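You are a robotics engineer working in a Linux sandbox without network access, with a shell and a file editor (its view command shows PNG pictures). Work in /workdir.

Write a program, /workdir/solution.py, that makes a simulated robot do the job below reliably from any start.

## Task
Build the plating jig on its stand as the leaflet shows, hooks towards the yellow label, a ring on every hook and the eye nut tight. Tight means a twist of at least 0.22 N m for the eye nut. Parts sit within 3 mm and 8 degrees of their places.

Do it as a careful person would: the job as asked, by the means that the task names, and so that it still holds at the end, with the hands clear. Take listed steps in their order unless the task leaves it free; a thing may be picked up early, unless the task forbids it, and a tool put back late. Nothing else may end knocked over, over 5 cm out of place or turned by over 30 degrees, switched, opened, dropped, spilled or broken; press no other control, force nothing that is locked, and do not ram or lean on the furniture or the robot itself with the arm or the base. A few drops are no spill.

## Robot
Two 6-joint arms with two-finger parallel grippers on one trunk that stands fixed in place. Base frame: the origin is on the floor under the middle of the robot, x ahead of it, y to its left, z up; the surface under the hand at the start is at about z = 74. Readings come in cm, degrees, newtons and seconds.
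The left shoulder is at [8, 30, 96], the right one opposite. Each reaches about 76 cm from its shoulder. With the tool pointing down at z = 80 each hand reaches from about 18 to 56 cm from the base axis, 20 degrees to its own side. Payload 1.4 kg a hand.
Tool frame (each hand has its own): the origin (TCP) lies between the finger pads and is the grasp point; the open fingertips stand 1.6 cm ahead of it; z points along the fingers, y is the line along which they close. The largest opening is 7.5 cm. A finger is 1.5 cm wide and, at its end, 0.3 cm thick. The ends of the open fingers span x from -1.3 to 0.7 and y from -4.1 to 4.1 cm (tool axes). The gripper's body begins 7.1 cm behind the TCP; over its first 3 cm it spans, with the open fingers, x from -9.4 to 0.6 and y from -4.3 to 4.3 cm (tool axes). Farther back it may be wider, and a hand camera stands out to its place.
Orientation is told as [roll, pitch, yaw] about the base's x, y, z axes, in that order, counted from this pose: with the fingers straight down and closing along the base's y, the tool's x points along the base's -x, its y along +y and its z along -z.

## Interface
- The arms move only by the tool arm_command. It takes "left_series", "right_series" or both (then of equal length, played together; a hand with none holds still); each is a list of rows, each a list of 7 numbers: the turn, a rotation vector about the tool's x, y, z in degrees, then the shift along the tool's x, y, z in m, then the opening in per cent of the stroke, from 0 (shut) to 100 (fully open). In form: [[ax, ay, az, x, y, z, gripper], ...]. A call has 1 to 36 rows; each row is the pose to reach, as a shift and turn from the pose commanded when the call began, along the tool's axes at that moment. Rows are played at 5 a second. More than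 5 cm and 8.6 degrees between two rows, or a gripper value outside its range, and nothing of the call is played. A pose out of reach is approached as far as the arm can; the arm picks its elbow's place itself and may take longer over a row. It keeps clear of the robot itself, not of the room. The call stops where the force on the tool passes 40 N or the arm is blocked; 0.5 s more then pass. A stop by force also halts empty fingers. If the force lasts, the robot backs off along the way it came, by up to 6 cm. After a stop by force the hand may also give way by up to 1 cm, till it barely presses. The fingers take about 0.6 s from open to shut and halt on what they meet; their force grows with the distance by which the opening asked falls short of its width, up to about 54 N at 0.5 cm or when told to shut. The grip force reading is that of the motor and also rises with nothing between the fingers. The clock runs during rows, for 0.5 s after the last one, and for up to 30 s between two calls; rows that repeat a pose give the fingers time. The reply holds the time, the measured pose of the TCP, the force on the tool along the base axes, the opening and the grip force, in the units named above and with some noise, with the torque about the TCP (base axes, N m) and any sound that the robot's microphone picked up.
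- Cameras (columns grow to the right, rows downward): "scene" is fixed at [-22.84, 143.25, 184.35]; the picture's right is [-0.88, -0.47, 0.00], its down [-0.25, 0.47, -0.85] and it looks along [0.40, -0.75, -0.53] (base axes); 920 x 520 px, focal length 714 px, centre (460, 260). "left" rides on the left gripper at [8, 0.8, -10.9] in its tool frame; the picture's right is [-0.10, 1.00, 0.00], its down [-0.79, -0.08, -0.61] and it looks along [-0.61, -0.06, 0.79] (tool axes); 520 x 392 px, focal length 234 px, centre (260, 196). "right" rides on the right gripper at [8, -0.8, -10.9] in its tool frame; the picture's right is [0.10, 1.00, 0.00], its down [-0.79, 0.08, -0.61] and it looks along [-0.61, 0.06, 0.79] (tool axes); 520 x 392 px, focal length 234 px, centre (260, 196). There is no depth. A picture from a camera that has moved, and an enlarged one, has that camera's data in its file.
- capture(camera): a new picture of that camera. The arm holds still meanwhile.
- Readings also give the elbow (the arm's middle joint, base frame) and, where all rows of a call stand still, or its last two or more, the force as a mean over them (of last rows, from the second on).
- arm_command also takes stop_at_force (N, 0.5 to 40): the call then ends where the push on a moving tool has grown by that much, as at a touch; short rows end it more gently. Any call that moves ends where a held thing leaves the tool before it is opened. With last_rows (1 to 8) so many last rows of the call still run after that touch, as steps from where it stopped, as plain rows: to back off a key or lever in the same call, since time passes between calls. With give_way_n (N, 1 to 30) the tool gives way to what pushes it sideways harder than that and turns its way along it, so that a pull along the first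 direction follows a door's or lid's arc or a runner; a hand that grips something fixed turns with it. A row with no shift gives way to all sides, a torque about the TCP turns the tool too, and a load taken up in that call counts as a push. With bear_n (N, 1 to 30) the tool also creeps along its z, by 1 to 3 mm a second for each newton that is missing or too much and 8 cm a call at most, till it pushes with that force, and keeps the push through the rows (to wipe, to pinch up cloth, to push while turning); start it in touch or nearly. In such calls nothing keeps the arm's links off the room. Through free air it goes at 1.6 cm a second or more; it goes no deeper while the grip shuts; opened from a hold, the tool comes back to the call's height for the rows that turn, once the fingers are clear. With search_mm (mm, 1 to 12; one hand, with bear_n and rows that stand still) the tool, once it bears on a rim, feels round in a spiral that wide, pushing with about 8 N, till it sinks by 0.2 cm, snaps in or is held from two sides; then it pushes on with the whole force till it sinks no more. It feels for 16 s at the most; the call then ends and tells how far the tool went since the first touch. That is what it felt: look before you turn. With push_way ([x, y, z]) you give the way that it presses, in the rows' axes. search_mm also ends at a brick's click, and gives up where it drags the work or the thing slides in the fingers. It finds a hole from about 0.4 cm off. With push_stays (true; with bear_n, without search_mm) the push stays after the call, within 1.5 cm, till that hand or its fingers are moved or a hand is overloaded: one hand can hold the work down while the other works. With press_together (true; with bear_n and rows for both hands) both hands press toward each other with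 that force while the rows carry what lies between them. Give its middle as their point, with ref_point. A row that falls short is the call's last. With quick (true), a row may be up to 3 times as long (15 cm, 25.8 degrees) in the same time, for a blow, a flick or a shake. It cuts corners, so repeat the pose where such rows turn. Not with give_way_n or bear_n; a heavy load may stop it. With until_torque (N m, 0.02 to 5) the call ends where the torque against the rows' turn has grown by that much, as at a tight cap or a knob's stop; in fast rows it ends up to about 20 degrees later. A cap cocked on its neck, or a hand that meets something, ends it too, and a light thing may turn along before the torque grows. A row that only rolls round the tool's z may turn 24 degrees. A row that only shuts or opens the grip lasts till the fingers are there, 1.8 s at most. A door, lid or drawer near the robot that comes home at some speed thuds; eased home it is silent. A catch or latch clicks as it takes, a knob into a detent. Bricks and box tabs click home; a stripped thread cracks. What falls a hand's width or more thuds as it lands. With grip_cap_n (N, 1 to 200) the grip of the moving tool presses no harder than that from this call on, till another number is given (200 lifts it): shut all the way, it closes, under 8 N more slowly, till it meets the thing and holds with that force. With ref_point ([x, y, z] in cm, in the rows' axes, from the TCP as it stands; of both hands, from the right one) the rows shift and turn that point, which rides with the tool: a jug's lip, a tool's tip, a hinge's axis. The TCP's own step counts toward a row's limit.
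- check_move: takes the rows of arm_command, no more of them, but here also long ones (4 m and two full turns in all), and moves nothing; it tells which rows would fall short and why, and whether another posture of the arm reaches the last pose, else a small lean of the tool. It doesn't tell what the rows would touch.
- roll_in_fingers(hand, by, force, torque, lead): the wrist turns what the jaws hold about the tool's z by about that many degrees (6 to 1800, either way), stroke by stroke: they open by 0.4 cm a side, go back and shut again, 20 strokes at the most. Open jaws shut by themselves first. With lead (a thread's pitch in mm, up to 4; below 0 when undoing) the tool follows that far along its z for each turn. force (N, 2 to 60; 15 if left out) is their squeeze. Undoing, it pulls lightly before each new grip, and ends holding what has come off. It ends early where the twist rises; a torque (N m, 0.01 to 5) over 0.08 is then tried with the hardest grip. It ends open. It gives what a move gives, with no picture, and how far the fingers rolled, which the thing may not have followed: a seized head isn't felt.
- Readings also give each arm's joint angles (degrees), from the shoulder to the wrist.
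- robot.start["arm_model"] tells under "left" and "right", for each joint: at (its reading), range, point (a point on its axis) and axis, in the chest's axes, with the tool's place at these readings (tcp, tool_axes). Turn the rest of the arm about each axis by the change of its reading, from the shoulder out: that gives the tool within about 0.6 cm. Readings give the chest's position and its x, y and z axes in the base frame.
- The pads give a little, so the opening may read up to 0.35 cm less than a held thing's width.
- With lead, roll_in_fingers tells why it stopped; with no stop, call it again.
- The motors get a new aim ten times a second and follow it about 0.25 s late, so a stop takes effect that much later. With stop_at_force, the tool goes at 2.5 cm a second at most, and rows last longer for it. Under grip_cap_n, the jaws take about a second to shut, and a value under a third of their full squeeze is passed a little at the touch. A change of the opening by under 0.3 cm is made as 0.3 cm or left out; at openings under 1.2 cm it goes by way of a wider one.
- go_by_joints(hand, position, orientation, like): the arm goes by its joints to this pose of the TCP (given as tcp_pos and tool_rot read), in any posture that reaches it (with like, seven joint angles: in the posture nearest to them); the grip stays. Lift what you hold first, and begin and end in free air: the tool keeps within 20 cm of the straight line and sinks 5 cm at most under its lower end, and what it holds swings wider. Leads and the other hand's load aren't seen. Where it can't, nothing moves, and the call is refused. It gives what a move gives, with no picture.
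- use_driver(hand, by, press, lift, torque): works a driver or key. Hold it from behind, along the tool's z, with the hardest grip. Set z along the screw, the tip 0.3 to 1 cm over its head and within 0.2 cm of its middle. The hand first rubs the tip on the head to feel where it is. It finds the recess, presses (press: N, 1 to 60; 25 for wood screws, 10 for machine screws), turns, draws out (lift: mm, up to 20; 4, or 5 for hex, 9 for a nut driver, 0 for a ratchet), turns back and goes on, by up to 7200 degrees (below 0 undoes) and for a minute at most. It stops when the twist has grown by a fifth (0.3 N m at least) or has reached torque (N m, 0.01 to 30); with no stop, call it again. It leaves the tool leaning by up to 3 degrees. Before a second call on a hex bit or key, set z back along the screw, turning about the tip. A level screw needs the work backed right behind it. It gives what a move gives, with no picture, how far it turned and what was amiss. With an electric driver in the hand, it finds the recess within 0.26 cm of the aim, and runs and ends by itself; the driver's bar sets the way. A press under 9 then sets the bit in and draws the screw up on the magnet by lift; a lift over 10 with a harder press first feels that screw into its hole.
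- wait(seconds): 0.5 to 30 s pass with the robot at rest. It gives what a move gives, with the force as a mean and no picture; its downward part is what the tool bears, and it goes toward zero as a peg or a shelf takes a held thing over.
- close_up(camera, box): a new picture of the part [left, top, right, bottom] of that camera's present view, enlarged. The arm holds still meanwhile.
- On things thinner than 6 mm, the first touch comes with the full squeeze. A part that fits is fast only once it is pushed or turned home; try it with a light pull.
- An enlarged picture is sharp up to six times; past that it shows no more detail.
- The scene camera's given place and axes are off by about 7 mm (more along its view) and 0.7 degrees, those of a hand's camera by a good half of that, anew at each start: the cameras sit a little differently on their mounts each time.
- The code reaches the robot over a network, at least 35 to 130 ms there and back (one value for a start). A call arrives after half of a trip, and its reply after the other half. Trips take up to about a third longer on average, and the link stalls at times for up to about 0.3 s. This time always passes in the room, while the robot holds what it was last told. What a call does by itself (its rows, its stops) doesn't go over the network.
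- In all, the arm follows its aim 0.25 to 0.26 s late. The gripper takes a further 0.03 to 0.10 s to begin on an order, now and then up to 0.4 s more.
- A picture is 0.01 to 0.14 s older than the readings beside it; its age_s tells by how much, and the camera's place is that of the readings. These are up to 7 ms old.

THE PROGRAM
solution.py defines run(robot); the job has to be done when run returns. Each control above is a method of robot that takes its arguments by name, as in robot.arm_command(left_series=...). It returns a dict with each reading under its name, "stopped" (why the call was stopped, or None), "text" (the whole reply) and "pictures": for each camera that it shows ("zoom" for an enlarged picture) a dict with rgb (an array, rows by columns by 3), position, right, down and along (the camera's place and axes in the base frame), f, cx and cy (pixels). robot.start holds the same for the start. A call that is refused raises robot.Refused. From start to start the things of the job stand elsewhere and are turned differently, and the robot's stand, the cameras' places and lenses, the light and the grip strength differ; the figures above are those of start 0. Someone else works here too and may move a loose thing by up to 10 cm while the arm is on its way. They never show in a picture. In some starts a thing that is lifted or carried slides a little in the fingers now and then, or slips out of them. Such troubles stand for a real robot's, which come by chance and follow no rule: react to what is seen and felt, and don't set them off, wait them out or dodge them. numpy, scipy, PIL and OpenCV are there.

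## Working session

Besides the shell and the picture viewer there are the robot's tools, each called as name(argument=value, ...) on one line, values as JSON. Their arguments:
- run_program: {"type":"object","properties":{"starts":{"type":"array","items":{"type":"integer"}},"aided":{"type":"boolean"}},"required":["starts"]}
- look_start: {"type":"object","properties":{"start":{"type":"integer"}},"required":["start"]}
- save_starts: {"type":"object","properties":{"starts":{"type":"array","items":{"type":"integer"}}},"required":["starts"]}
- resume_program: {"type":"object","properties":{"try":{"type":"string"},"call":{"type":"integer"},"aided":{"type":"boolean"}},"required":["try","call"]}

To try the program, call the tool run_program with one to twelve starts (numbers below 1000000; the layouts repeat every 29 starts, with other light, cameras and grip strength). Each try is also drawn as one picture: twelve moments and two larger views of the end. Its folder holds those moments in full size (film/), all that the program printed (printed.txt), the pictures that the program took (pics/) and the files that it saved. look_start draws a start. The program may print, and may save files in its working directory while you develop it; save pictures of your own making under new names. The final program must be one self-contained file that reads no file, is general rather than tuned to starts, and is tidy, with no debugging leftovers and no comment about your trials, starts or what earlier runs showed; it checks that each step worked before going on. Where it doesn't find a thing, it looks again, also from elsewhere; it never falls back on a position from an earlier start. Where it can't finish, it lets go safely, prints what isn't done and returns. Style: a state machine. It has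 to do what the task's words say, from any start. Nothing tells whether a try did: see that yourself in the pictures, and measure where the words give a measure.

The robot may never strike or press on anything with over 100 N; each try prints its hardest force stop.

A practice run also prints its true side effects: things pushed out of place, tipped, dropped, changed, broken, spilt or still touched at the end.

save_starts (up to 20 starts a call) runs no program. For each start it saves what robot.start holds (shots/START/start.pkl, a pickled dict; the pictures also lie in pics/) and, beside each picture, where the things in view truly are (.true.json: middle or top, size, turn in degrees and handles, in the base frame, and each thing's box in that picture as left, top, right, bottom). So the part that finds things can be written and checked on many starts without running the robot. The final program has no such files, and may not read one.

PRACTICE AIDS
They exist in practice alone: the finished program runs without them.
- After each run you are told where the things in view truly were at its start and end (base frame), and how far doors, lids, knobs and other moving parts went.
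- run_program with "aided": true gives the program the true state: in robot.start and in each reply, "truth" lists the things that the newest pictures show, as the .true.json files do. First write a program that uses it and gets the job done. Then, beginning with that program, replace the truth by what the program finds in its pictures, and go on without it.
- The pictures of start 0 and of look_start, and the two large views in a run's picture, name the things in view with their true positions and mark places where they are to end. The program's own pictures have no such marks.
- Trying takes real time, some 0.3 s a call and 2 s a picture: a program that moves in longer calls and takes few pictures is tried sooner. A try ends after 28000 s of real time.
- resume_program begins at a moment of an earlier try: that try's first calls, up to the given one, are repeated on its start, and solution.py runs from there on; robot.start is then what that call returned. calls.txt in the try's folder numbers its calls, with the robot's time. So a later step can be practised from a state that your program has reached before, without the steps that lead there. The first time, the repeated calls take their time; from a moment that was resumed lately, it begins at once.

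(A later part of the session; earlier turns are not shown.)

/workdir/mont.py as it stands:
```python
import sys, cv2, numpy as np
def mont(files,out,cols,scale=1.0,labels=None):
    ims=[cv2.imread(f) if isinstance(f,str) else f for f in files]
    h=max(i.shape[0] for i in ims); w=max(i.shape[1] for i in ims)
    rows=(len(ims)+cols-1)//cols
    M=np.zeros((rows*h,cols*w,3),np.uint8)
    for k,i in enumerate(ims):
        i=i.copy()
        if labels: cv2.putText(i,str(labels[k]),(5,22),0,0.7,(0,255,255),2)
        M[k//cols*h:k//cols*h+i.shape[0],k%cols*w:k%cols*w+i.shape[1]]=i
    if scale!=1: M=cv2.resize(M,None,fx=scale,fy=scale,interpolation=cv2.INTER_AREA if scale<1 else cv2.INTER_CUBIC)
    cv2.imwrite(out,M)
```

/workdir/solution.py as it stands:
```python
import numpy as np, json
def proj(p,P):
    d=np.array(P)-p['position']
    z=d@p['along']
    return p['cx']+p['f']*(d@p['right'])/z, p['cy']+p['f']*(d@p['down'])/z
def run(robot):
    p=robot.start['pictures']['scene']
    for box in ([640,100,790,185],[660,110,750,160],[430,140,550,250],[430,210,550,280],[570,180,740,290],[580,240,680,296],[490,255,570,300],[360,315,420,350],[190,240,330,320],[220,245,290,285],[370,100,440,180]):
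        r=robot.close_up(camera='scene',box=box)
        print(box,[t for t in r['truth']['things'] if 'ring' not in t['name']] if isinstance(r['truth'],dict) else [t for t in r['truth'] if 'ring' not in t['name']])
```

run_program(starts=[3], aided=true)

```text
start 3: the program ran to its end; ended at 1 s after 11 calls; force stops 0; side effects: none; picture: runs/005_start3/film.png
truly, at the start (base frame, cm): spacer tube middle [38.9, -3.3, 77.0], turned -166.0 degrees; hook bar middle [31.2, 43.8, 74.8], turned 73.0 degrees; large ring middle [41.4, -13.7, 77.4], turned -90.0 degrees; large ring middle [45.2, -13.7, 77.4], turned -90.0 degrees; large ring middle [49.4, -13.7, 77.4], turned -90.0 degrees; large ring middle [54.0, -13.7, 77.4], turned -90.0 degrees; spacer tube middle [38.1, 12.9, 77.0], turned 155.0 degrees; hook bar middle [43.7, 49.4, 74.8], turned -90.0 degrees; triangle ring middle [41.2, -21.5, 77.1], turned -90.0 degrees; triangle ring middle [45.4, -21.5, 77.1], turned -90.0 degrees; triangle ring middle [49.6, -21.5, 77.1], turned -90.0 degrees; triangle ring middle [53.8, -21.5, 77.1], turned -90.0 degrees; spacer tube middle [33.4, -17.4, 77.0], turned 158.0 degrees; hook bar middle [61.6, 27.5, 74.8], turned -35.0 degrees; small ring middle [41.0, -29.3, 76.7], turned -90.0 degrees; small ring middle [45.2, -29.3, 76.7], turned -90.0 degrees
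truly, at the end (base frame, cm): spacer tube middle [38.9, -3.3, 77.0], turned -166.0 degrees; hook bar middle [31.2, 43.8, 74.8], turned 73.0 degrees; large ring middle [41.4, -13.7, 77.4], turned -90.0 degrees; large ring middle [45.2, -13.7, 77.4], turned -90.0 degrees; large ring middle [49.4, -13.7, 77.4], turned -90.0 degrees; large ring middle [54.0, -13.7, 77.4], turned -90.0 degrees; spacer tube middle [38.1, 12.9, 77.0], turned 155.0 degrees; hook bar middle [43.7, 49.4, 74.8], turned -90.0 degrees; triangle ring middle [41.2, -21.5, 77.1], turned -90.0 degrees; triangle ring middle [45.4, -21.5, 77.1], turned -90.0 degrees; triangle ring middle [49.6, -21.5, 77.1], turned -90.0 degrees; triangle ring middle [53.8, -21.5, 77.1], turned -90.0 degrees; spacer tube middle [33.4, -17.4, 77.0], turned 158.0 degrees; hook bar middle [61.6, 27.5, 74.8], turned -35.0 degrees; small ring middle [41.0, -29.3, 76.7], turned -90.0 degrees; small ring middle [45.2, -29.3, 76.7], turned -90.0 degrees
 'yaw': -35.0, 'tilt': 0, 'foot_top_z': [74.0, 75.6]}]
[190, 240, 330, 320] [{'name': 'spacer tube', 'centre': [38.9, -3.3, 77.0], 'size': [2.8, 2.7, 6.0], 'yaw': -166.0, 'tilt': 0, 'foot_top_z': [74.0, 80.0]}, {'name': 'hook bar', 'centre': [31.2, 43.8, 74.8], 'size': [26.0, 5.1, 1.6], 'yaw': 73.0, 'tilt': 0, 'foot_top_z': [74.0, 75.6]}, {'name': 'spacer tube', 'centre': [38.1, 12.9, 77.0], 'size': [2.8, 2.7, 6.0], 'yaw': 155.0, 'tilt': 0, 'foot_top_z': [74.0, 80.0]}, {'name': 'hook bar', 'centre': [43.7, 49.4, 74.8], 'size': [26.0, 5.1, 1.6], 'yaw': -90.0, 'tilt': 0, 'foot_top_z': [74.0, 75.6]}, {'name': 'spacer tube', 'centre': [33.4, -17.4, 77.0], 'size': [2.8, 2.7, 6.0], 'yaw': 158.0, 'tilt': 0, 'foot_top_z': [74.0, 80.0]}, {'name': 'hook bar', 'centre': [61.6, 27.5, 74.8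], 'size': [26.0, 5.1, 1.6], 'yaw': -35.0, 'tilt': 0, 'foot_top_z': [74.0, 75.6]}]
[220, 245, 290, 285] [{'name': 'spacer tube', 'centre': [38.9, -3.3, 77.0], 'size': [2.8, 2.7, 6.0], 'yaw': -166.0, 'tilt': 0, 'foot_top_z': [74.0, 80.0]}, {'name': 'hook bar', 'centre': [31.2, 43.8, 74.8], 'size': [26.0, 5.1, 1.6], 'yaw': 73.0, 'tilt': 0, 'foot_top_z': [74.0, 75.6]}, {'name': 'spacer tube', 'centre': [38.1, 12.9, 77.0], 'size': [2.8, 2.7, 6.0], 'yaw': 155.0, 'tilt': 0, 'foot_top_z': [74.0, 80.0]}, {'name': 'hook bar', 'centre': [43.7, 49.4, 74.8], 'size': [26.0, 5.1, 1.6], 'yaw': -90.0, 'tilt': 0, 'foot_top_z': [74.0, 75.6]}, {'name': 'spacer tube', 'centre': [33.4, -17.4, 77.0], 'size': [2.8, 2.7, 6.0], 'yaw': 158.0, 'tilt': 0, 'foot_top_z': [74.0, 80.0]}, {'name': 'hook bar', 'centre': [61.6, 27.5, 74.8], 'size': [26.0, 5.1, 1.6], 'yaw': -35.0, 'tilt': 0, 'foot_top_z': [74.0, 75.6]}]
[370, 100, 440, 180] [{'name': 'spacer tube', 'centre': [38.9, -3.3, 77.0], 'size': [2.8, 2.7, 6.0], 'yaw': -166.0, 'tilt': 0, 'foot_top_z': [74.0, 80.0]}, {'name': 'hook bar', 'centre': [31.2, 43.8, 74.8], 'size': [26.0, 5.1, 1.6], 'yaw': 73.0, 'tilt': 0, 'foot_top_z': [74.0, 75.6]}, {'name': 'spacer tube', 'centre': [38.1, 12.9, 77.0], 'size': [2.8, 2.7, 6.0], 'yaw': 155.0, 'tilt': 0, 'foot_top_z': [74.0, 80.0]}, {'name': 'hook bar', 'centre': [43.7, 49.4, 74.8], 'size': [26.0, 5.1, 1.6], 'yaw': -90.0, 'tilt': 0, 'foot_top_z': [74.0, 75.6]}, {'name': 'spacer tube', 'centre': [33.4, -17.4, 77.0], 'size': [2.8, 2.7, 6.0], 'yaw': 158.0, 'tilt': 0, 'foot_top_z': [74.0, 80.0]}, {'name': 'hook bar', 'centre': [61.6, 27.5, 74.8], 'size': [26.0, 5.1, 1.6], 'yaw': -35.0, 'tilt': 0, 'foot_top_z': [74.0, 75.6]}]
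```

```bash
cd /workdir; python3 -c "
from mont import *
mont([f'runs/005_start3/pics/{i:03d}_zoom.png' for i in (2,3,6,7,10,11)],'v/a.png',2)
"
```

```text
(no output)
```

View /workdir/v/a.png

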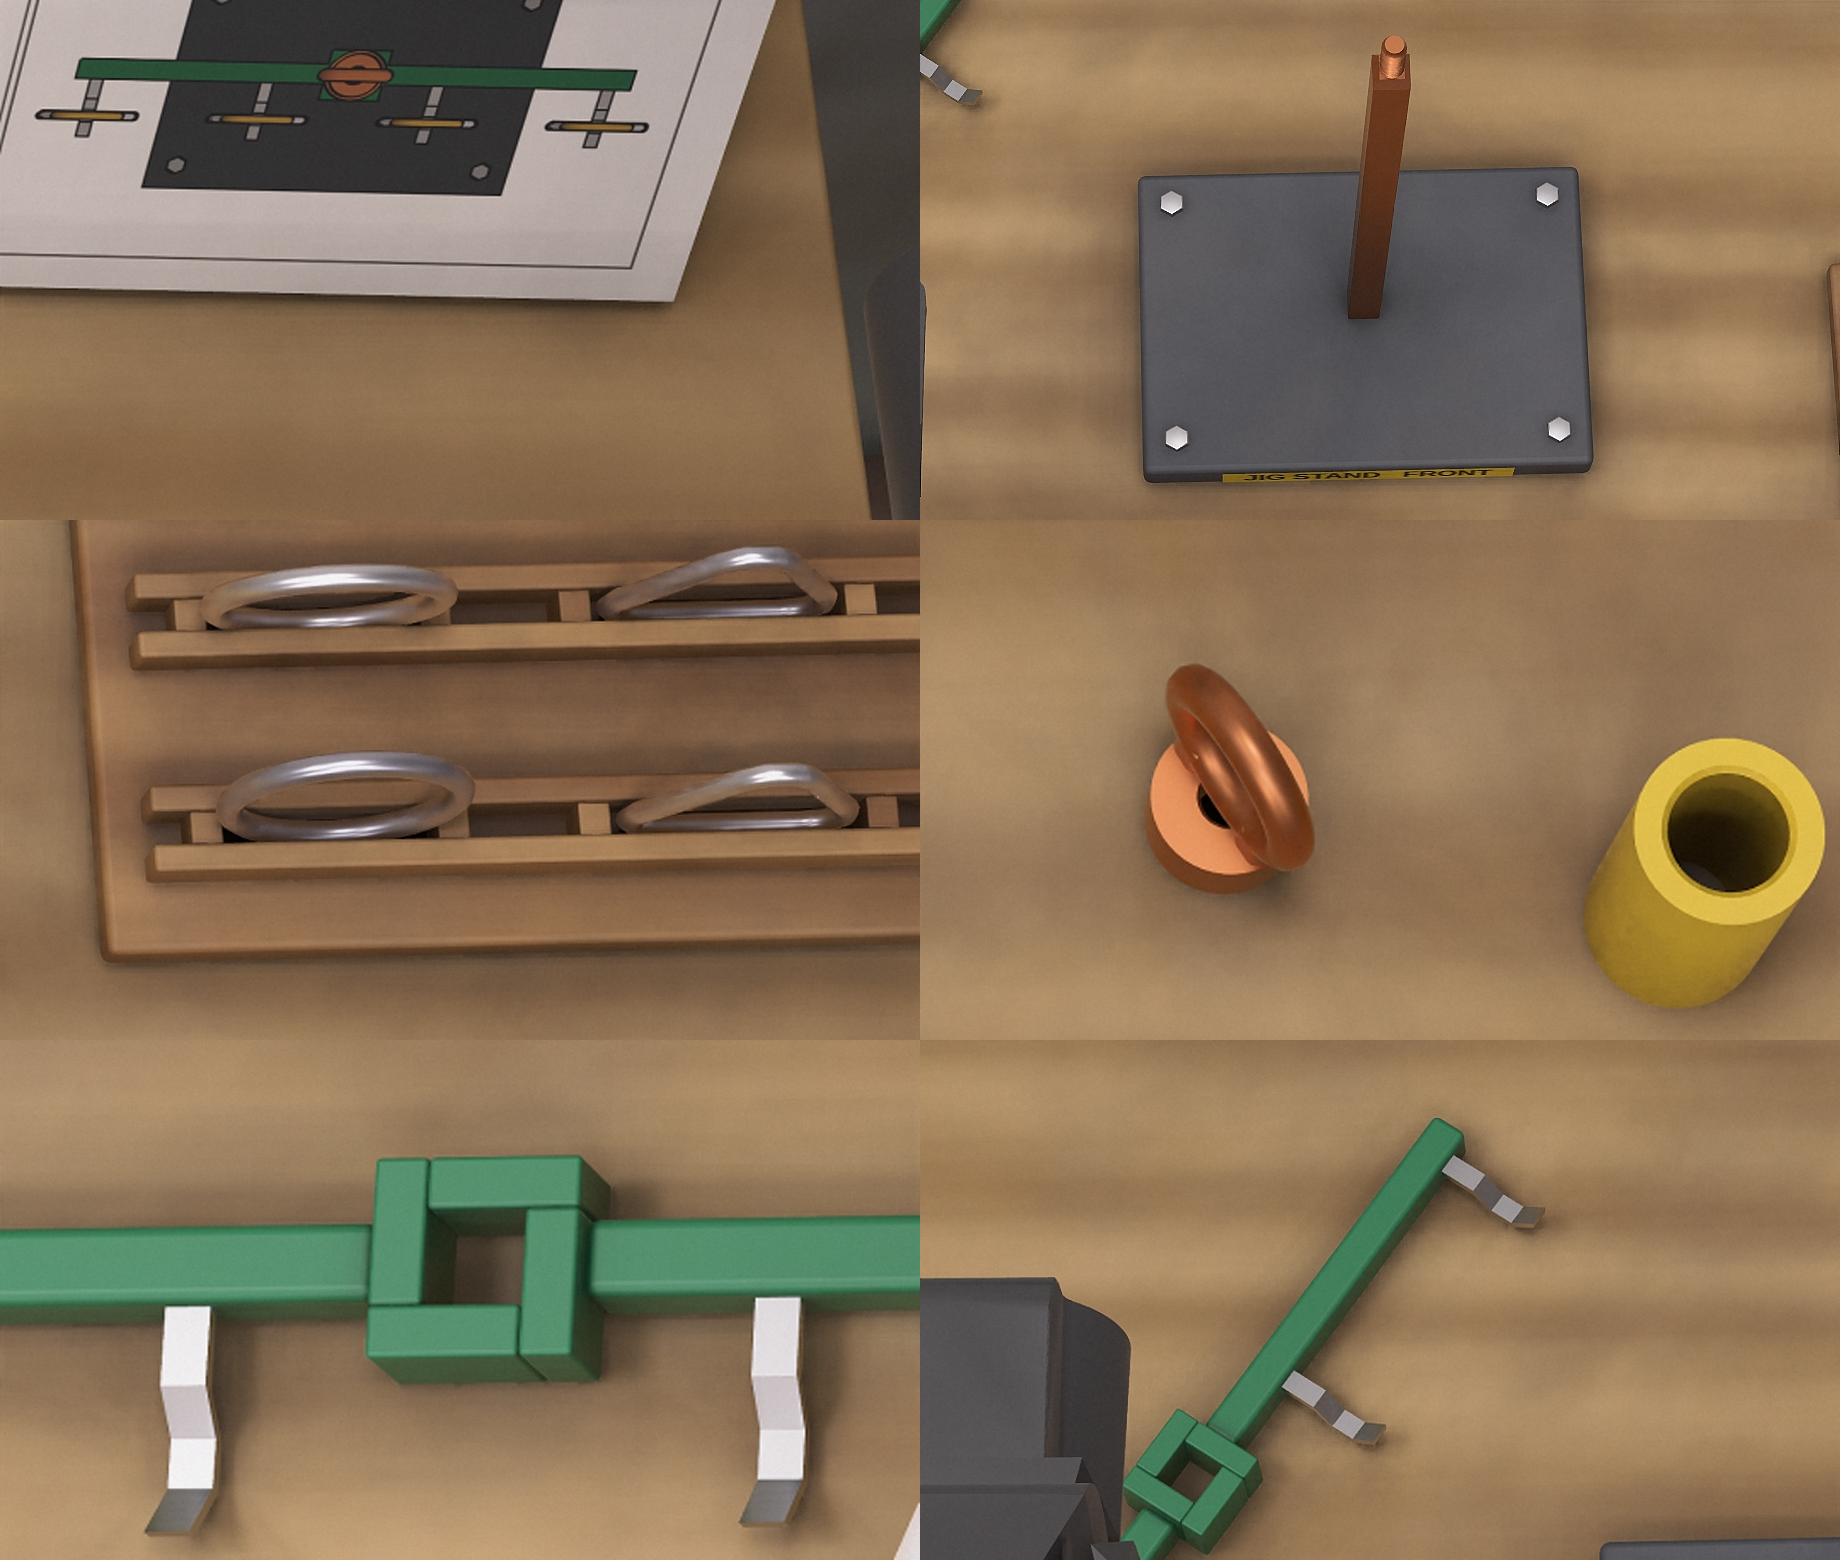

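```bash
cd /workdir; mkdir -p dev; cat > dev/base.py <<'E'
import math, pickle, time
import numpy as np, cv2
from scipy.spatial.transform import Rotation as Rot
DOWN=np.diag([-1.,1.,-1.])
def unit(v):
    v=np.asarray(v,float); return v/np.linalg.norm(v)
def rotv(v): return Rot.from_rotvec(np.asarray(v,float)).as_matrix()
def logr(R): return Rot.from_matrix(R).as_rotvec()
def rpy(r): return Rot.from_euler('xyz',r,degrees=True).as_matrix()@DOWN
def pose(R,p):
    T=np.eye(4);T[:3,:3]=R;T[:3,3]=p;return T
def inv(T): return pose(T[:3,:3].T,-T[:3,:3].T@T[:3,3])
def tool(az,pitch,roll=0):
    return rotv([0,0,math.radians(az)])@rotv([0,-math.radians(pitch),0])@DOWN@rotv([0,0,math.radians(roll)])
LOG=[]
class Arm:
    def __init__(s,robot,side):
        s.r=robot;s.side=side;s.grip=100;s.take(robot.start);s.cmd=s.T.copy()
    def take(s,r):
        s.last=r
        s.T=pose(rpy(r[s.side+'_tool_rot']),r[s.side+'_tcp_pos']);s.q=np.array(r[s.side+'_joint angles'])
    def rows(s,T,step=3.,ang=6.,hold=0):
        D=inv(s.cmd)@T; w=logr(D[:3,:3])
        n=max(1,int(math.ceil(max(np.linalg.norm(D[:3,3])/step,np.degrees(np.linalg.norm(w))/ang))))
        rows=[list(np.degrees(w)*k/n)+list(D[:3,3]*k/n/100)+[s.grip] for k in range(1,n+1)]
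        return [[float(x) for x in r] for r in rows+[rows[-1]]*hold]
    def go(s,T,step=3.,ang=6.,hold=0,**kw):
        r=s.r.arm_command(**{s.side+'_series':s.rows(T,step,ang,hold)},**kw)
        s.cmd=T.copy();s.take(r)
        LOG.append(dict(side=s.side,cmd=T.copy(),r={k:v for k,v in r.items() if k!='pictures'}))
        return r
    def err(s,T):
        return np.round(s.T[:3,3]-T[:3,3],2),np.round(np.degrees(logr(s.T[:3,:3]@T[:3,:3].T)),1)
def proj(p,P):
    d=np.asarray(P,float)-p['position'];z=d@p['along']
    return np.stack([p['cx']+p['f']*(d@p['right'])/z,p['cy']+p['f']*(d@p['down'])/z],-1)
def zoom_at(robot,cam,p,P,half):
    u=proj(p,P);h=half*p['f']/((np.asarray(P)-p['position'])@p['along'])
    H,W=p['rgb'].shape[:2];a=W/H
    return robot.close_up(camera=cam,box=[int(max(0,u[0]-h*a)),int(max(0,u[1]-h)),int(min(W,u[0]+h*a)),int(min(H,u[1]+h))])
E
cat > dev/e1.py <<'E'
def run(robot):
    t0=time.time()
    L=Arm(robot,'left');sc=robot.start['pictures']['scene']
    T=pose(tool(0,0),[36,30,98]);r=L.go(T);print(r['text'],list(r),list(r['pictures']),time.time()-t0)
    print(robot.check_move(left_series=[[0,0,0,-0.6,0,0,100]])['text'])
    print(robot.check_move(left_series=[[0,0,0,-0.01,0,0,100]])['text'])
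    for R,p in ((tool(0,90),[45,38,102]),(tool(0,90,90),[45,38,102]),(tool(-60,90,0),[40,25,108]),(tool(-60,90,90),[40,25,108])):
        T=pose(R,p);r=L.go(T);print(L.err(T),L.q,r['stopped'],r['left_ft_force'],r['time'],time.time()-t0)
        zoom_at(robot,'scene',sc,L.T[:3,3]+L.T[:3,:3]@[0,0,-8],13)
    T=pose(tool(-20,50),[40,30,100]);L.go(T);print(L.err(T))
    print(robot.wait(seconds=2)['text'])
    for ax in range(3):
        for d in [0.1]*8+[-0.1]*12+[0.1]*4:
            T=T.copy();T[ax,3]+=d;L.go(T);print(ax,round(T[ax,3],2),L.T[:3,3],L.q,L.last['left_ft_force'])
    print(time.time()-t0)
    L.grip=0;L.go(T,hold=4);r=robot.capture(camera='left');print(r['text'],list(r))
    robot.close_up(camera='left',box=[195,130,325,228])
    pickle.dump(LOG,open('log.pkl','wb'))
E
cat dev/base.py dev/e1.py > solution.py
```

```text
(no output)
```

run_program(starts=[3])

```text
start 3: the program ran to its end; ended at 84 s after 88 calls; force stops 0; side effects: none; picture: runs/006_start3/film.png
truly, at the start (base frame, cm): spacer tube middle [38.9, -3.3, 77.0], turned -166.0 degrees; hook bar middle [31.2, 43.8, 74.8], turned 73.0 degrees; large ring middle [41.4, -13.7, 77.4], turned -90.0 degrees; large ring middle [45.2, -13.7, 77.4], turned -90.0 degrees; large ring middle [49.4, -13.7, 77.4], turned -90.0 degrees; large ring middle [54.0, -13.7, 77.4], turned -90.0 degrees; spacer tube middle [38.1, 12.9, 77.0], turned 155.0 degrees; hook bar middle [43.7, 49.4, 74.8], turned -90.0 degrees; triangle ring middle [41.2, -21.5, 77.1], turned -90.0 degrees; triangle ring middle [45.4, -21.5, 77.1], turned -90.0 degrees; triangle ring middle [49.6, -21.5, 77.1], turned -90.0 degrees; triangle ring middle [53.8, -21.5, 77.1], turned -90.0 degrees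; spacer tube middle [33.4, -17.4, 77.0], turned 158.0 degrees; hook bar middle [61.6, 27.5, 74.8], turned -35.0 degrees; small ring middle [41.0, -29.3, 76.7], turned -90.0 degrees; small ring middle [45.2, -29.3, 76.7], turned -90.0 degrees
truly, at the end (base frame, cm): spacer tube middle [38.9, -3.3, 77.0], turned -166.0 degrees; hook bar middle [31.2, 43.8, 74.8], turned 73.0 degrees; large ring middle [41.4, -13.7, 77.4], turned -90.0 degrees; large ring middle [45.2, -13.7, 77.4], turned -90.0 degrees; large ring middle [49.4, -13.7, 77.4], turned -90.0 degrees; large ring middle [54.0, -13.7, 77.4], turned -90.0 degrees; spacer tube middle [38.1, 12.9, 77.0], turned 155.0 degrees; hook bar middle [43.7, 49.4, 74.8], turned -90.0 degrees; triangle ring middle [41.2, -21.5, 77.1], turned -90.0 degrees; triangle ring middle [45.4, -21.5, 77.1], turned -90.0 degrees; triangle ring middle [49.6, -21.5, 77.1], turned -90.0 degrees; triangle ring middle [53.8, -21.5, 77.1], turned -90.0 degrees; spacer tube middle [33.4, -17.4, 77.0], turned 158.0 degrees; hook bar middle [61.6, 27.5, 74.8], turned -35.0 degrees; small ring middle [41.0, -29.3, 76.7], turned -90.0 degrees; small ring middle [45.2, -29.3, 76.7], turned -90.0 degrees
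6] [ -7.3 -16.8   0.  125.5  24.3  69.2 -18.7] [0.5, 0.6, 0.3]
1 29.9 [ 40.11  29.79 100.05] [ -7.4 -16.8   0.  125.5  24.3  69.1 -18.8] [1.1, 0.0, 1.6]
1 30.0 [ 40.11  29.84 100.05] [ -7.5 -16.8   0.  125.5  24.3  69.1 -18.8] [0.8, 1.1, -0.9]
2 100.1 [ 40.1   29.86 100.05] [ -7.5 -16.8   0.  125.5  24.4  69.1 -18.8] [0.4, -0.8, -0.3]
2 100.2 [ 40.1   29.87 100.06] [ -7.6 -16.8   0.  125.5  24.4  69.1 -18.8] [-0.4, -1.4, -0.2]
2 100.3 [ 40.08  29.83 100.05] [ -7.5 -16.8   0.  125.4  24.5  69.1 -18.8] [0.6, -0.2, -1.1]
2 100.4 [ 40.04  29.85 100.02] [ -7.5 -16.8   0.  125.4  24.7  69.1 -18.8] [-1.7, -0.3, -1.8]
2 100.5 [39.93 29.84 99.96] [ -7.5 -16.8   0.  125.4  25.   69.1 -18.8] [-0.5, -0.4, -0.6]
2 100.6 [39.9  29.85 99.95] [ -7.5 -16.8   0.  125.4  25.1  69.1 -18.8] [-0.5, -1.0, -2.1]
2 100.7 [39.86 29.84 99.93] [ -7.5 -16.8   0.  125.3  25.3  69.1 -18.8] [0.0, -1.0, -2.8]
2 100.8 [ 39.91  29.84 100.09] [ -7.5 -16.8   0.  125.   25.5  69.1 -18.8] [-0.8, -0.9, -2.4]
2 100.7 [ 39.91  29.85 100.11] [ -7.6 -16.8   0.  125.   25.5  69.1 -18.8] [-1.1, -0.7, -1.6]
2 100.6 [ 39.91  29.85 100.12] [ -7.5 -16.8   0.  125.   25.5  69.1 -18.8] [-1.4, -0.7, -1.4]
2 100.5 [ 39.92  29.85 100.12] [ -7.5 -16.8   0.  125.   25.5  69.1 -18.8] [-1.3, -0.2, -1.9]
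2 100.4 [ 39.92  29.85 100.13] [ -7.5 -16.8   0.  124.9  25.5  69.1 -18.8] [-0.8, 0.0, -1.0]
2 100.3 [ 39.93  29.85 100.13] [ -7.5 -16.8   0.  124.9  25.5  69.1 -18.8] [-0.5, -0.7, -0.5]
2 100.2 [ 39.92  29.86 100.13] [ -7.6 -16.8   0.  125.   25.5  69.1 -18.8] [0.0, -0.6, 0.4]
2 100.1 [ 39.92  29.86 100.13] [ -7.6 -16.8   0.  125.   25.5  69.1 -18.8] [0.3, 0.8, 0.7]
2 100.0 [ 39.94  29.87 100.14] [ -7.6 -16.8   0.  125.   25.4  69.1 -18.8] [1.2, 0.5, 1.6]
2 99.9 [ 39.96  29.87 100.16] [ -7.6 -16.8   0.  125.   25.3  69.1 -18.8] [1.5, 0.3, 2.1]
2 99.8 [ 39.98  29.83 100.12] [ -7.5 -16.8   0.  125.1  25.   69.1 -18.8] [1.8, 0.0, 1.7]
2 99.7 [ 40.01  29.87 100.01] [ -7.6 -16.8   0.  125.4  24.8  69.1 -18.8] [1.2, 0.3, 2.6]
2 99.6 [40.02 29.89 99.96] [ -7.6 -16.8   0.  125.5  24.5  69.1 -18.8] [0.6, 0.7, 2.0]
2 99.7 [40.03 29.91 99.96] [ -7.6 -16.8   0.  125.5  24.5  69.1 -18.8] [1.6, 0.2, 2.5]
2 99.8 [40.03 29.92 99.95] [ -7.6 -16.8   0.  125.6  24.5  69.1 -18.8] [1.2, 0.4, 2.0]
2 99.9 [40.02 29.92 99.95] [ -7.6 -16.8   0.  125.6  24.5  69.1 -18.8] [-0.5, 0.2, 1.3]
2 100.0 [40.02 29.92 99.95] [ -7.6 -16.8   0.  125.5  24.5  69.1 -18.8] [-1.0, 0.0, 0.0]
72.20752024650574
taken ['stopped', 'text', 'taken', 'pictures']
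```

```bash
cd /workdir; ls runs/006_start3 runs/006_start3/pics | head -40; head -75 runs/006_start3/printed.txt | cut -c1-400; python3 -c "
from mont import *
import glob
f=sorted(glob.glob('runs/006_start3/pics/*_zoom.png'));print(f)
mont(f[:4],'v/a.png',2)
"
```

```text
runs/006_start3:
calls.txt
film
film.png
log.pkl
pics
printed.txt
solution.py

runs/006_start3/pics:
000_left.json
000_left.png
000_right.json
000_right.png
000_scene.json
000_scene.png
006_zoom.json
006_zoom.png
008_zoom.json
008_zoom.png
011_zoom.json
011_zoom.png
013_zoom.json
013_zoom.png
101_left.json
101_left.png
102_zoom.json
102_zoom.png
time: 1.4
left_tcp_pos: [36.34, 30.37, 96.93]
left_tool_rot: [0.7, 0.3, -0.7]
left_ft_force: [-0.7, -0.5, -1.1]
left_wrist_torque: [0.05, -0.07, -0.07]
left_grip_width: 7.5
left_grasp_force: 0.1
left_joint angles: [-0.2, 16.9, 0.0, 87.7, 75.8, 90.7, -0.9]
left_elbow: [15.7, 30.0, 121.31]
right_tcp_pos: [39.77, -30.46, 88.26]
right_tool_rot: [-0.5, -0.4, 0.2]
right_ft_force: [-0.6, -0.7, -0.1]
right_wrist_torque: [0.0, -0.04, -0.01]
right_grip_width: 7.5
right_grasp_force: 0.0
right_joint angles: [-0.4, 26.7, 0.0, 93.8, 59.1, 90.5, -0.7]
right_elbow: [19.9, -30.1, 119.61]
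left joints allow a turn about the tool's z of: [120.0, -120.0]
chest position: [0.02, -0.0, 95.99]
chest axes: [[1.0, 0.0, 0.0], [0.0, 1.0, 0.0], [0.0, 0.0, 1.0]] ['stopped', 'text', 'time', 'left_tcp_pos', 'left_tool_rot', 'left_ft_force', 'left_wrist_torque', 'left_grip_width', 'left_grasp_force', 'left_joint angles', 'left_elbow', 'right_tcp_pos', 'right_tool_rot', 'right_ft_force', 'right_wrist_torque', 'right_grip_width', 'right_grasp_force', 'right_joint angles', 'right_elbow', "left join
left hand would fall short: row 1 (row 1: joint 4 at its end (1 is at the shoulder); short by 51.4 cm and 0.0 degrees; no clear posture reaches the last pose from here)
every row is in reach
(array([-0.1 ,  0.07, -0.8 ]), array([0.3, 3.3, 0.7])) [-19.2 -13.1   0.  152.6 -46.1  71.6  -1.4] None [0.5, -0.8, 1.2] 5.2 4.550198316574097
(array([0.15, 0.16, 0.18]), array([-2.3,  0.3, -0.1])) [ -9.6  -4.7   0.  160.2 -65.2  80.3 -87.7] None [0.0, 1.8, 3.0] 8.8 9.047791719436646
(array([0.47, 0.12, 0.48]), array([ 0.8, -1.1,  0.8])) [-19.8 -12.1   0.  136.2 -33.5  10.9  -2.1] None [1.3, 0.3, 2.4] 13.3 13.316234827041626
(array([-0.01,  0.17,  0.7 ]), array([-0.4,  0.7, -0.2])) [-18.7 -18.3   0.  151.2 -43.   11.  -89.1] None [-0.3, 1.4, 1.6] 17.1 16.764811992645264
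(array([ 0.12, -0.3 , -0.03]), array([ 0.8, -1.6, -1.7]))
time: 24.4
left_tcp_pos: [39.88, 29.68, 99.81]
left_tool_rot: [0.7, -50.6, -21.5]
left_ft_force: [-2.4, -0.3, -2.7]
left_mean force: [-2.42, -0.72, -2.03]
left_wrist_torque: [0.01, -0.07, -0.02]
left_grip_width: 7.5
left_grasp_force: 0.2
left_joint angles: [-7.4, -17.3, 0.0, 126.5, 23.8, 68.6, -19.3]
left_elbow: [0.19, 29.19, 121.21]
right_tcp_pos: [39.78, -30.45, 88.26]
right_tool_rot: [-0.5, -0.4, 0.2]
right_ft_force: [0.4, 0.5, 0.1]
right_mean force: [-0.14, -0.09, 0.08]
right_wrist_torque: [0.02, -0.02, -0.02]
right_grip_width: 7.5
right_grasp_force: 0.0
right_joint angles: [-0.4, 26.7, 0.0, 93.8, 59.1, 90.5, -0.7]
right_elbow: [19.79, -30.1, 119.6]
chest position: [0.02, -0.0, 95.99]
chest axes: [[1.0, 0.0, 0.0], [0.0, 1.0, 0.0], [0.0, 0.0, 1.0]]
0 40.1 [39.93 29.71 99.71] [ -7.4 -17.1   0.  126.4  23.8  68.6 -19.3] [-2.7, -1.2, -2.6]
0 40.2 [40.02 29.71 99.71] [ -7.4 -16.8   0.  126.2  23.8  68.6 -19.3] [-2.4, -1.0, -1.8]
0 40.3 [40.04 29.71 99.72] [ -7.4 -16.8   0.  126.2  23.8  68.6 -19.3] [-2.9, 0.0, -1.5]
0 40.4 [40.09 29.71 99.71] [ -7.5 -16.6   0.  126.1  23.8  68.6 -19.3] [-2.6, 0.2, -2.3]
0 40.5 [40.12 29.69 99.67] [ -7.4 -16.5   0.  126.   23.8  68.7 -19.2] [-2.9, -1.1, -2.1]
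0 40.6 [40.17 29.73 99.72] [ -7.4 -16.4   0.  125.9  23.8  68.7 -19.2] [-2.5, -0.9, -1.6]
0 40.7 [40.29 29.75 99.66] [ -7.5 -15.9   0.  125.6  23.8  68.7 -19.2] [-2.7, -0.8, -2.1]
0 40.8 [40.37 29.74 99.65] [ -7.4 -15.7   0.  125.5  23.8  68.8 -19.1] [-2.5, -0.1, -2.7]
0 40.7 [40.37 29.75 99.66] [ -7.4 -15.7   0.  125.4  23.8  68.8 -19.2] [-1.3, -0.4, -1.8]
0 40.6 [40.38 29.75 99.67] [ -7.4 -15.7   0.  125.4  23.8  68.8 -19.1] [-1.4, -0.6, -1.1]
0 40.5 [40.38 29.76 99.68] [ -7.4 -15.7   0.  125.4  23.8  68.8 -19.1] [-1.1, 0.4, -1.2]
0 40.4 [40.38 29.77 99.69] [ -7.4 -15.7   0.  125.4  23.8  68.7 -19.2] [-0.3, -0.6, -0.9]
0 40.3 [40.38 29.79 99.7 ] [ -7.5 -15.8   0.  125.4  23.8  68.7 -19.2] [0.0, -0.6, -0.6]
0 40.2 [40.38 29.73 99.69] [ -7.4 -15.8   0.  125.4  23.8  68.8 -19.1] [1.0, 0.9, -0.6]
0 40.1 [40.38 29.77 99.7 ] [ -7.5 -15.8   0.  125.4  23.8  68.7 -19.2] [1.9, -0.1, -0.3]
0 40.0 [40.37 29.8  99.79] [ -7.5 -15.9   0.  125.4  23.8  68.7 -19.2] [1.9, -0.4, -0.5]
0 39.9 [40.36 29.8  99.8 ] [ -7.5 -16.    0.  125.4  23.8  68.7 -19.2] [1.3, -0.1, -0.6]
0 39.8 [40.33 29.81 99.94] [ -7.5 -16.2   0.  125.4  23.8  68.7 -19.2] [2.0, 0.0, 0.9]
0 39.7 [ 40.25  29.78 100.08] [ -7.5 -16.5   0.  125.4  24.   68.7 -19.2] [2.0, -0.5, 0.8]
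0 39.6 [ 40.22  29.8  100.18] [ -7.5 -16.8   0.  125.4  24.   68.7 -19.2] [2.2, 0.2, 0.6]
0 39.7 [ 40.22  29.81 100.17] [ -7.5 -16.8   0.  125.5  24.   68.7 -19.2] [1.8, 0.7, 0.7]
0 39.8 [ 40.21  29.8  100.16] [ -7.5 -16.8   0.  125.5  24.   68.7 -19.1] [3.0, 1.2, 0.3]
0 39.9 [ 40.21  29.78 100.16] [ -7.5 -16.8   0.  125.5  24.   68.8 -19.1] [0.7, -1.0, 0.2]
0 40.0 [ 40.21  29.81 100.15] [ -7.5 -16.8   0.  125.5  24.   68.7 -19.1] [0.6, 0.1, 0.4]
1 30.1 [ 40.22  29.82 100.15] [ -7.6 -16.7   0.  125.5  24.1  68.7 -19.2] [-0.7, -0.4, 0.4]
1 30.2 [ 40.22  29.93 100.16] [ -7.7 -16.7   0.  125.5  24.1  68.7 -19.2] [0.0, -1.4, -0.3]
1 30.3 [ 40.21  30.08 100.13] [ -8.  -16.7   0.  125.5  24.1  68.7 -19.2] [0.1, -1.5, 0.3]
['runs/006_start3/pics/006_zoom.png', 'runs/006_start3/pics/008_zoom.png', 'runs/006_start3/pics/011_zoom.png', 'runs/006_start3/pics/013_zoom.png', 'runs/006_start3/pics/102_zoom.png']
```

View /workdir/v/a.png

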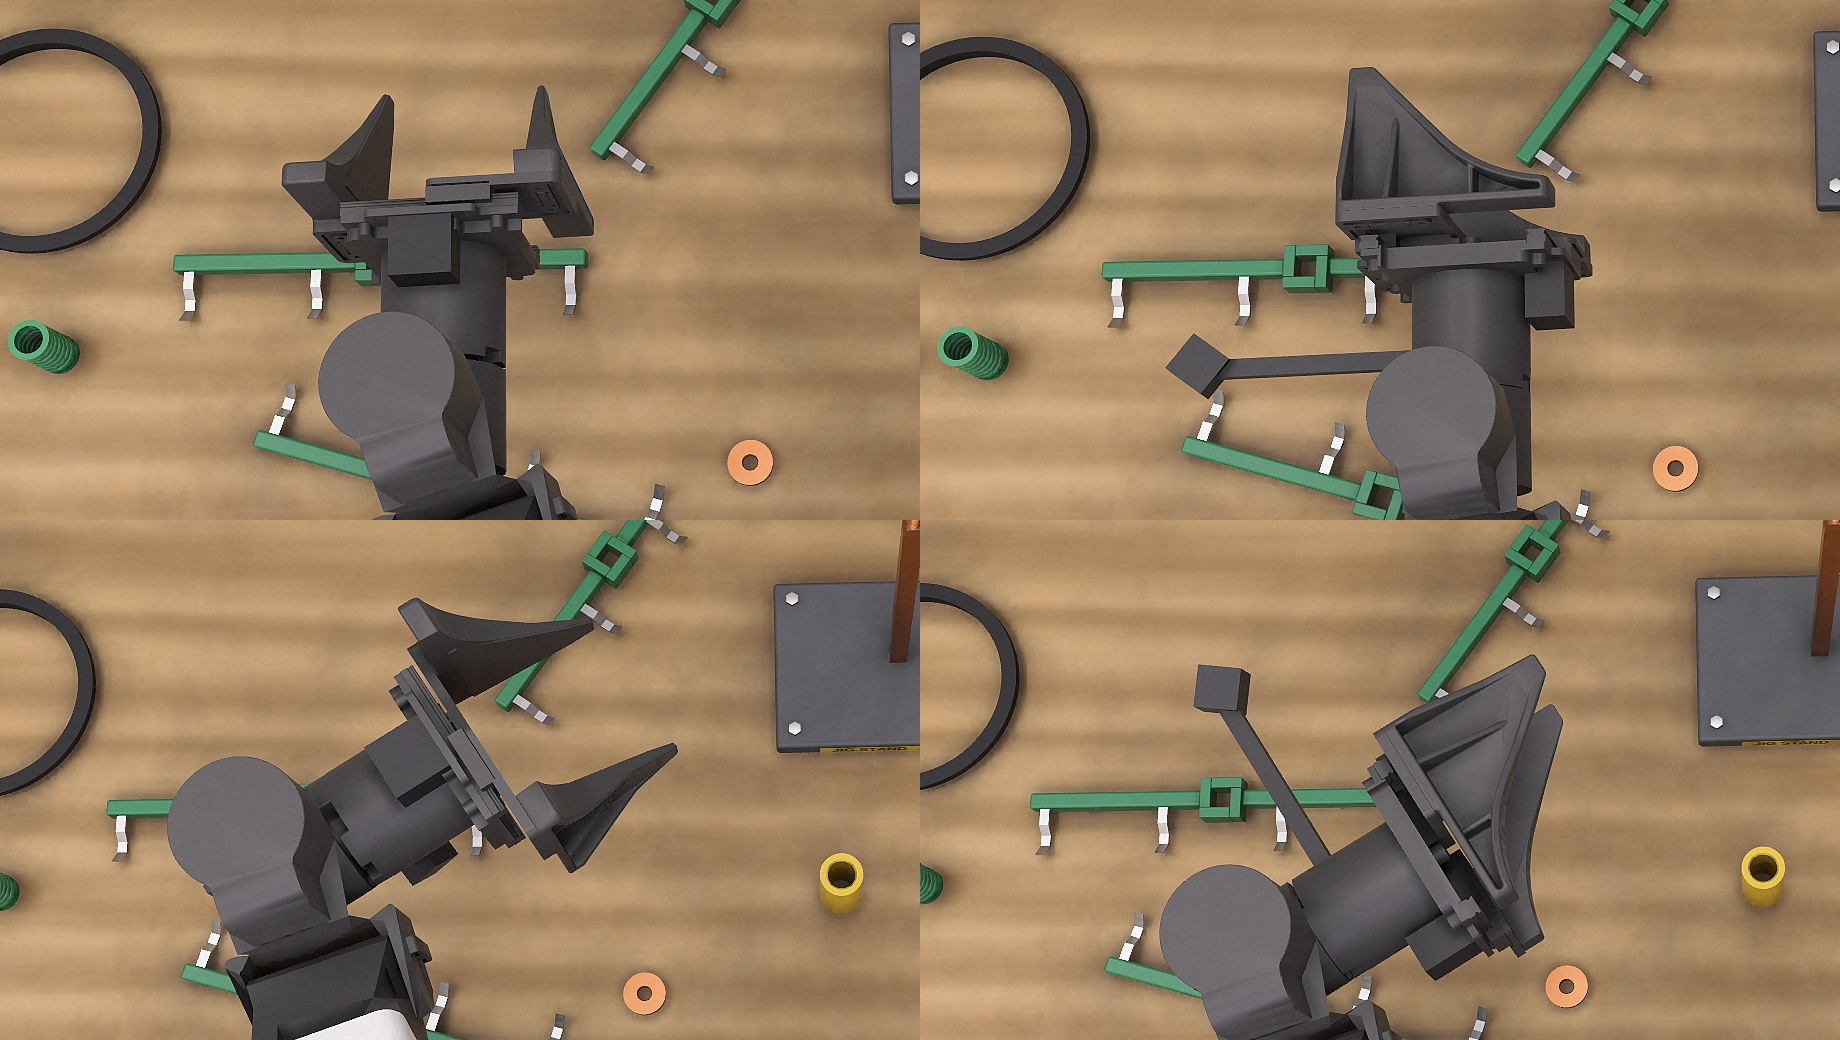

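```bash
cd /workdir; cat > dev/kin.py <<'E'
LIM=np.array([[-148,173],[-88,118],[2,175],[-88,88],[2,178],[-118,118]],float)
class Kin:
    """Joint order: shoulder yaw, shoulder pitch, elbow, wrist pitch, wrist yaw, roll."""
    def __init__(s,model,chest):
        use=[0,1,3,4,5,6]
        s.at=np.array(model['at'])[use]; s.lim=np.array(model['range'])[use]
        s.pt=np.array(model['point'])[use]+chest; s.ax=np.array([unit(a) for a in np.array(model['axis'])[use]])
        U,_,V=np.linalg.svd(np.array(model['tool_axes']).T)
        s.T0=pose(U@V,np.array(model['tcp'])+chest)
    def chain(s,q):
        T=np.eye(4);P=[];A=[]
        for k in range(6):
            P.append(T[:3,:3]@s.pt[k]+T[:3,3]);A.append(T[:3,:3]@s.ax[k])
            R=rotv(s.ax[k]*math.radians(q[k]-s.at[k]));T=T@pose(R,s.pt[k]-R@s.pt[k])
        return T@s.T0,np.array(P),np.array(A)
    def fk(s,q): return s.chain(q)[0]
E
python3 - <<'E'
exec(open('dev/base.py').read());exec(open('dev/kin.py').read())
np.set_printoptions(precision=3,suppress=True,linewidth=150)
for st in (0,3,7):
  d=pickle.load(open(f'shots/{st}/start.pkl','rb'))
  for side in ('left','right'):
    K=Kin(d['arm_model'][side],np.array([0,0,96.]))
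    T,P,A=K.chain([0,0,90,90,90,0]);print(side,T[:3].ravel(),P.ravel(),A.ravel().round(2))
    p=d['pictures'][side];Tt=pose(rpy(d[side+'_tool_rot']),d[side+'_tcp_pos'])
    C=pose(np.array([p['right'],p['down'],p['along']]).T,p['position']);print((inv(Tt)@C)[:3].ravel(),p['f'])
log=pickle.load(open('runs/006_start3/log.pkl','rb'));d=pickle.load(open('shots/3/start.pkl','rb'));K=Kin(d['arm_model']['left'],np.array([0,0,96.]))
for l in log[:8]:
    r=l['r'];q=np.array(r['left_joint angles'])[[0,1,3,4,5,6]];T=K.fk(q)
    print(T[:3,3]-r['left_tcp_pos'],np.degrees(logr(T[:3,:3]@rpy(r['left_tool_rot']).T)))
import json
c=json.load(open('runs/005_start3/pics/003_zoom.json'));print(c)
def back(c,u,v,z):
    d=np.array(c['along'])+np.array(c['right'])*(u-c['cx'])/c['f']+np.array(c['down'])*(v-c['cy'])/c['f']
    return np.array(c['position'])+d*(z-c['position'][2])/d[2]
for u,v in ((251,202),(627,194),(256,437),(639,428),(219,178),(657,168),(224,471),(672,461),(428,319),(460,318)): print(back(c,u,v,75.3))
for z in (98,99,100,101):print(back(c,474,45,z))
E
```

```text
left [ -1.     -0.      0.     28.102  -0.      1.     -0.     30.     -0.     -0.     -1.    104.363] [  6.     30.     91.91    8.     29.999  96.      7.997  29.995 122.395  32.495  29.999 128.4    36.449  29.996 120.996  32.497  30.003 117.47 ] [ 0.  0. -1.  0.  1.  0.  0.  1. -0.  0.  1.  0.  1. -0.  0. -0.  0.  1.]
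[ -0.097  -0.787  -0.61    7.989   0.995  -0.077  -0.059   0.78   -0.     -0.612   0.79  -10.959] 233.7
right [ -1.      0.      0.     28.104   0.      1.      0.    -29.999  -0.      0.     -1.    104.373] [  6.    -30.     91.91    8.    -29.999  96.      7.999 -30.001 122.395  32.5   -29.996 128.4    36.447 -30.004 120.997  32.496 -29.997 117.47 ] [ 0.  0.  1.  0.  1.  0.  0.  1.  0.  0.  1.  0. -1.  0. -0.  0.  0. -1.]
[  0.098  -0.787  -0.61    8.075   0.995   0.077   0.06   -0.668   0.     -0.613   0.79  -10.988] 233.7
left [ -1.     -0.     -0.     28.104  -0.      1.      0.     30.001   0.      0.     -1.    104.369] [  6.     30.     91.91    8.     29.996  96.      8.     30.001 122.399  32.501  30.    128.396  36.451  30.002 121.004  32.502  30.002 117.475] [ 0.  0. -1. -0.  1.  0. -0.  1.  0. -0.  1.  0.  1.  0. -0.  0. -0.  1.]
[ -0.097  -0.788  -0.609   7.974   0.995  -0.077  -0.059   0.781  -0.     -0.611   0.791 -10.98 ] 233.7
right [ -1.      0.     -0.     28.097   0.      1.     -0.    -30.002   0.     -0.     -1.    104.371] [  6.    -30.     91.91    8.    -29.996  96.      8.001 -29.993 122.399  32.504 -29.994 128.402  36.453 -30.006 121.004  32.498 -30.006 117.472] [ 0.  0.  1.  0.  1.  0.  0.  1.  0.  0.  1.  0. -1.  0. -0. -0.  0. -1.]
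[  0.097  -0.787  -0.609   8.076   0.995   0.076   0.06   -0.664  -0.001  -0.612   0.79  -11.021] 233.7
left [ -1.      0.     -0.     28.098   0.      1.      0.     30.004   0.      0.     -1.    104.367] [  6.     30.     91.91    8.     30.     96.      8.     29.993 122.399  32.498  30.    128.397  36.45   30.001 120.997  32.501  30.002 117.467] [ 0.  0. -1.  0.  1.  0.  0.  1.  0.  0.  1.  0.  1. -0. -0.  0. -0.  1.]
[ -0.098  -0.787  -0.609   8.027   0.995  -0.077  -0.059   0.766  -0.     -0.612   0.791 -10.954] 233.7
right [ -1.     -0.      0.     28.104  -0.      1.      0.    -30.     -0.      0.     -1.    104.37 ] [  6.    -30.     91.91    8.    -29.998  96.      8.006 -29.994 122.399  32.502 -29.997 128.401  36.446 -30.002 121.001  32.499 -29.995 117.47 ] [ 0.  0.  1. -0.  1.  0. -0.  1. -0. -0.  1. -0. -1. -0. -0. -0.  0. -1.]
[  0.098  -0.787  -0.609   7.844   0.995   0.077   0.061  -0.831  -0.002  -0.612   0.791 -11.052] 233.7
[-0.01   0.009 -0.037] [0.    0.116 0.   ]
[-0.001  0.025  0.011] [-0.013 -0.052  0.066]
[0.017 0.017 0.015] [-0.05   0.     0.018]
[-0.001 -0.037  0.056] [ 0.056 -0.102 -0.097]
[-0.017 -0.022  0.033] [-0.014 -0.006 -0.094]
[-0.029 -0.001 -0.047] [-0.031  0.112 -0.01 ]
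[-0.002 -0.059  0.058] [-0.004 -0.09  -0.091]
[ 0.002 -0.046  0.029] [ 0.043 -0.014 -0.014]
{'position': [12.13, 14.04, 198.52], 'right': [-0.0167, -0.9999, 0.0], 'down': [-0.9686, 0.0162, -0.2479], 'along': [0.2479, -0.0041, -0.9688], 'f': 3376.8, 'cx': 318.2, 'cy': 567.3, 'age_s': 0.019}
[58.308 15.877 75.3  ]
[58.393  1.3   75.3  ]
[48.815 15.799 75.3  ]
[48.929  1.216 75.3  ]
[59.317 17.108 75.3  ]
[59.446  0.093 75.3  ]
[47.491 17.029 75.3  ]
[47.601  0.016 75.3  ]
[53.427  9.14  75.3  ]
[53.446  7.91  75.3  ]
[55.013  8.342 98.   ]
[54.587  8.399 99.   ]
[ 54.16    8.456 100.   ]
[ 53.733   8.512 101.   ]
```

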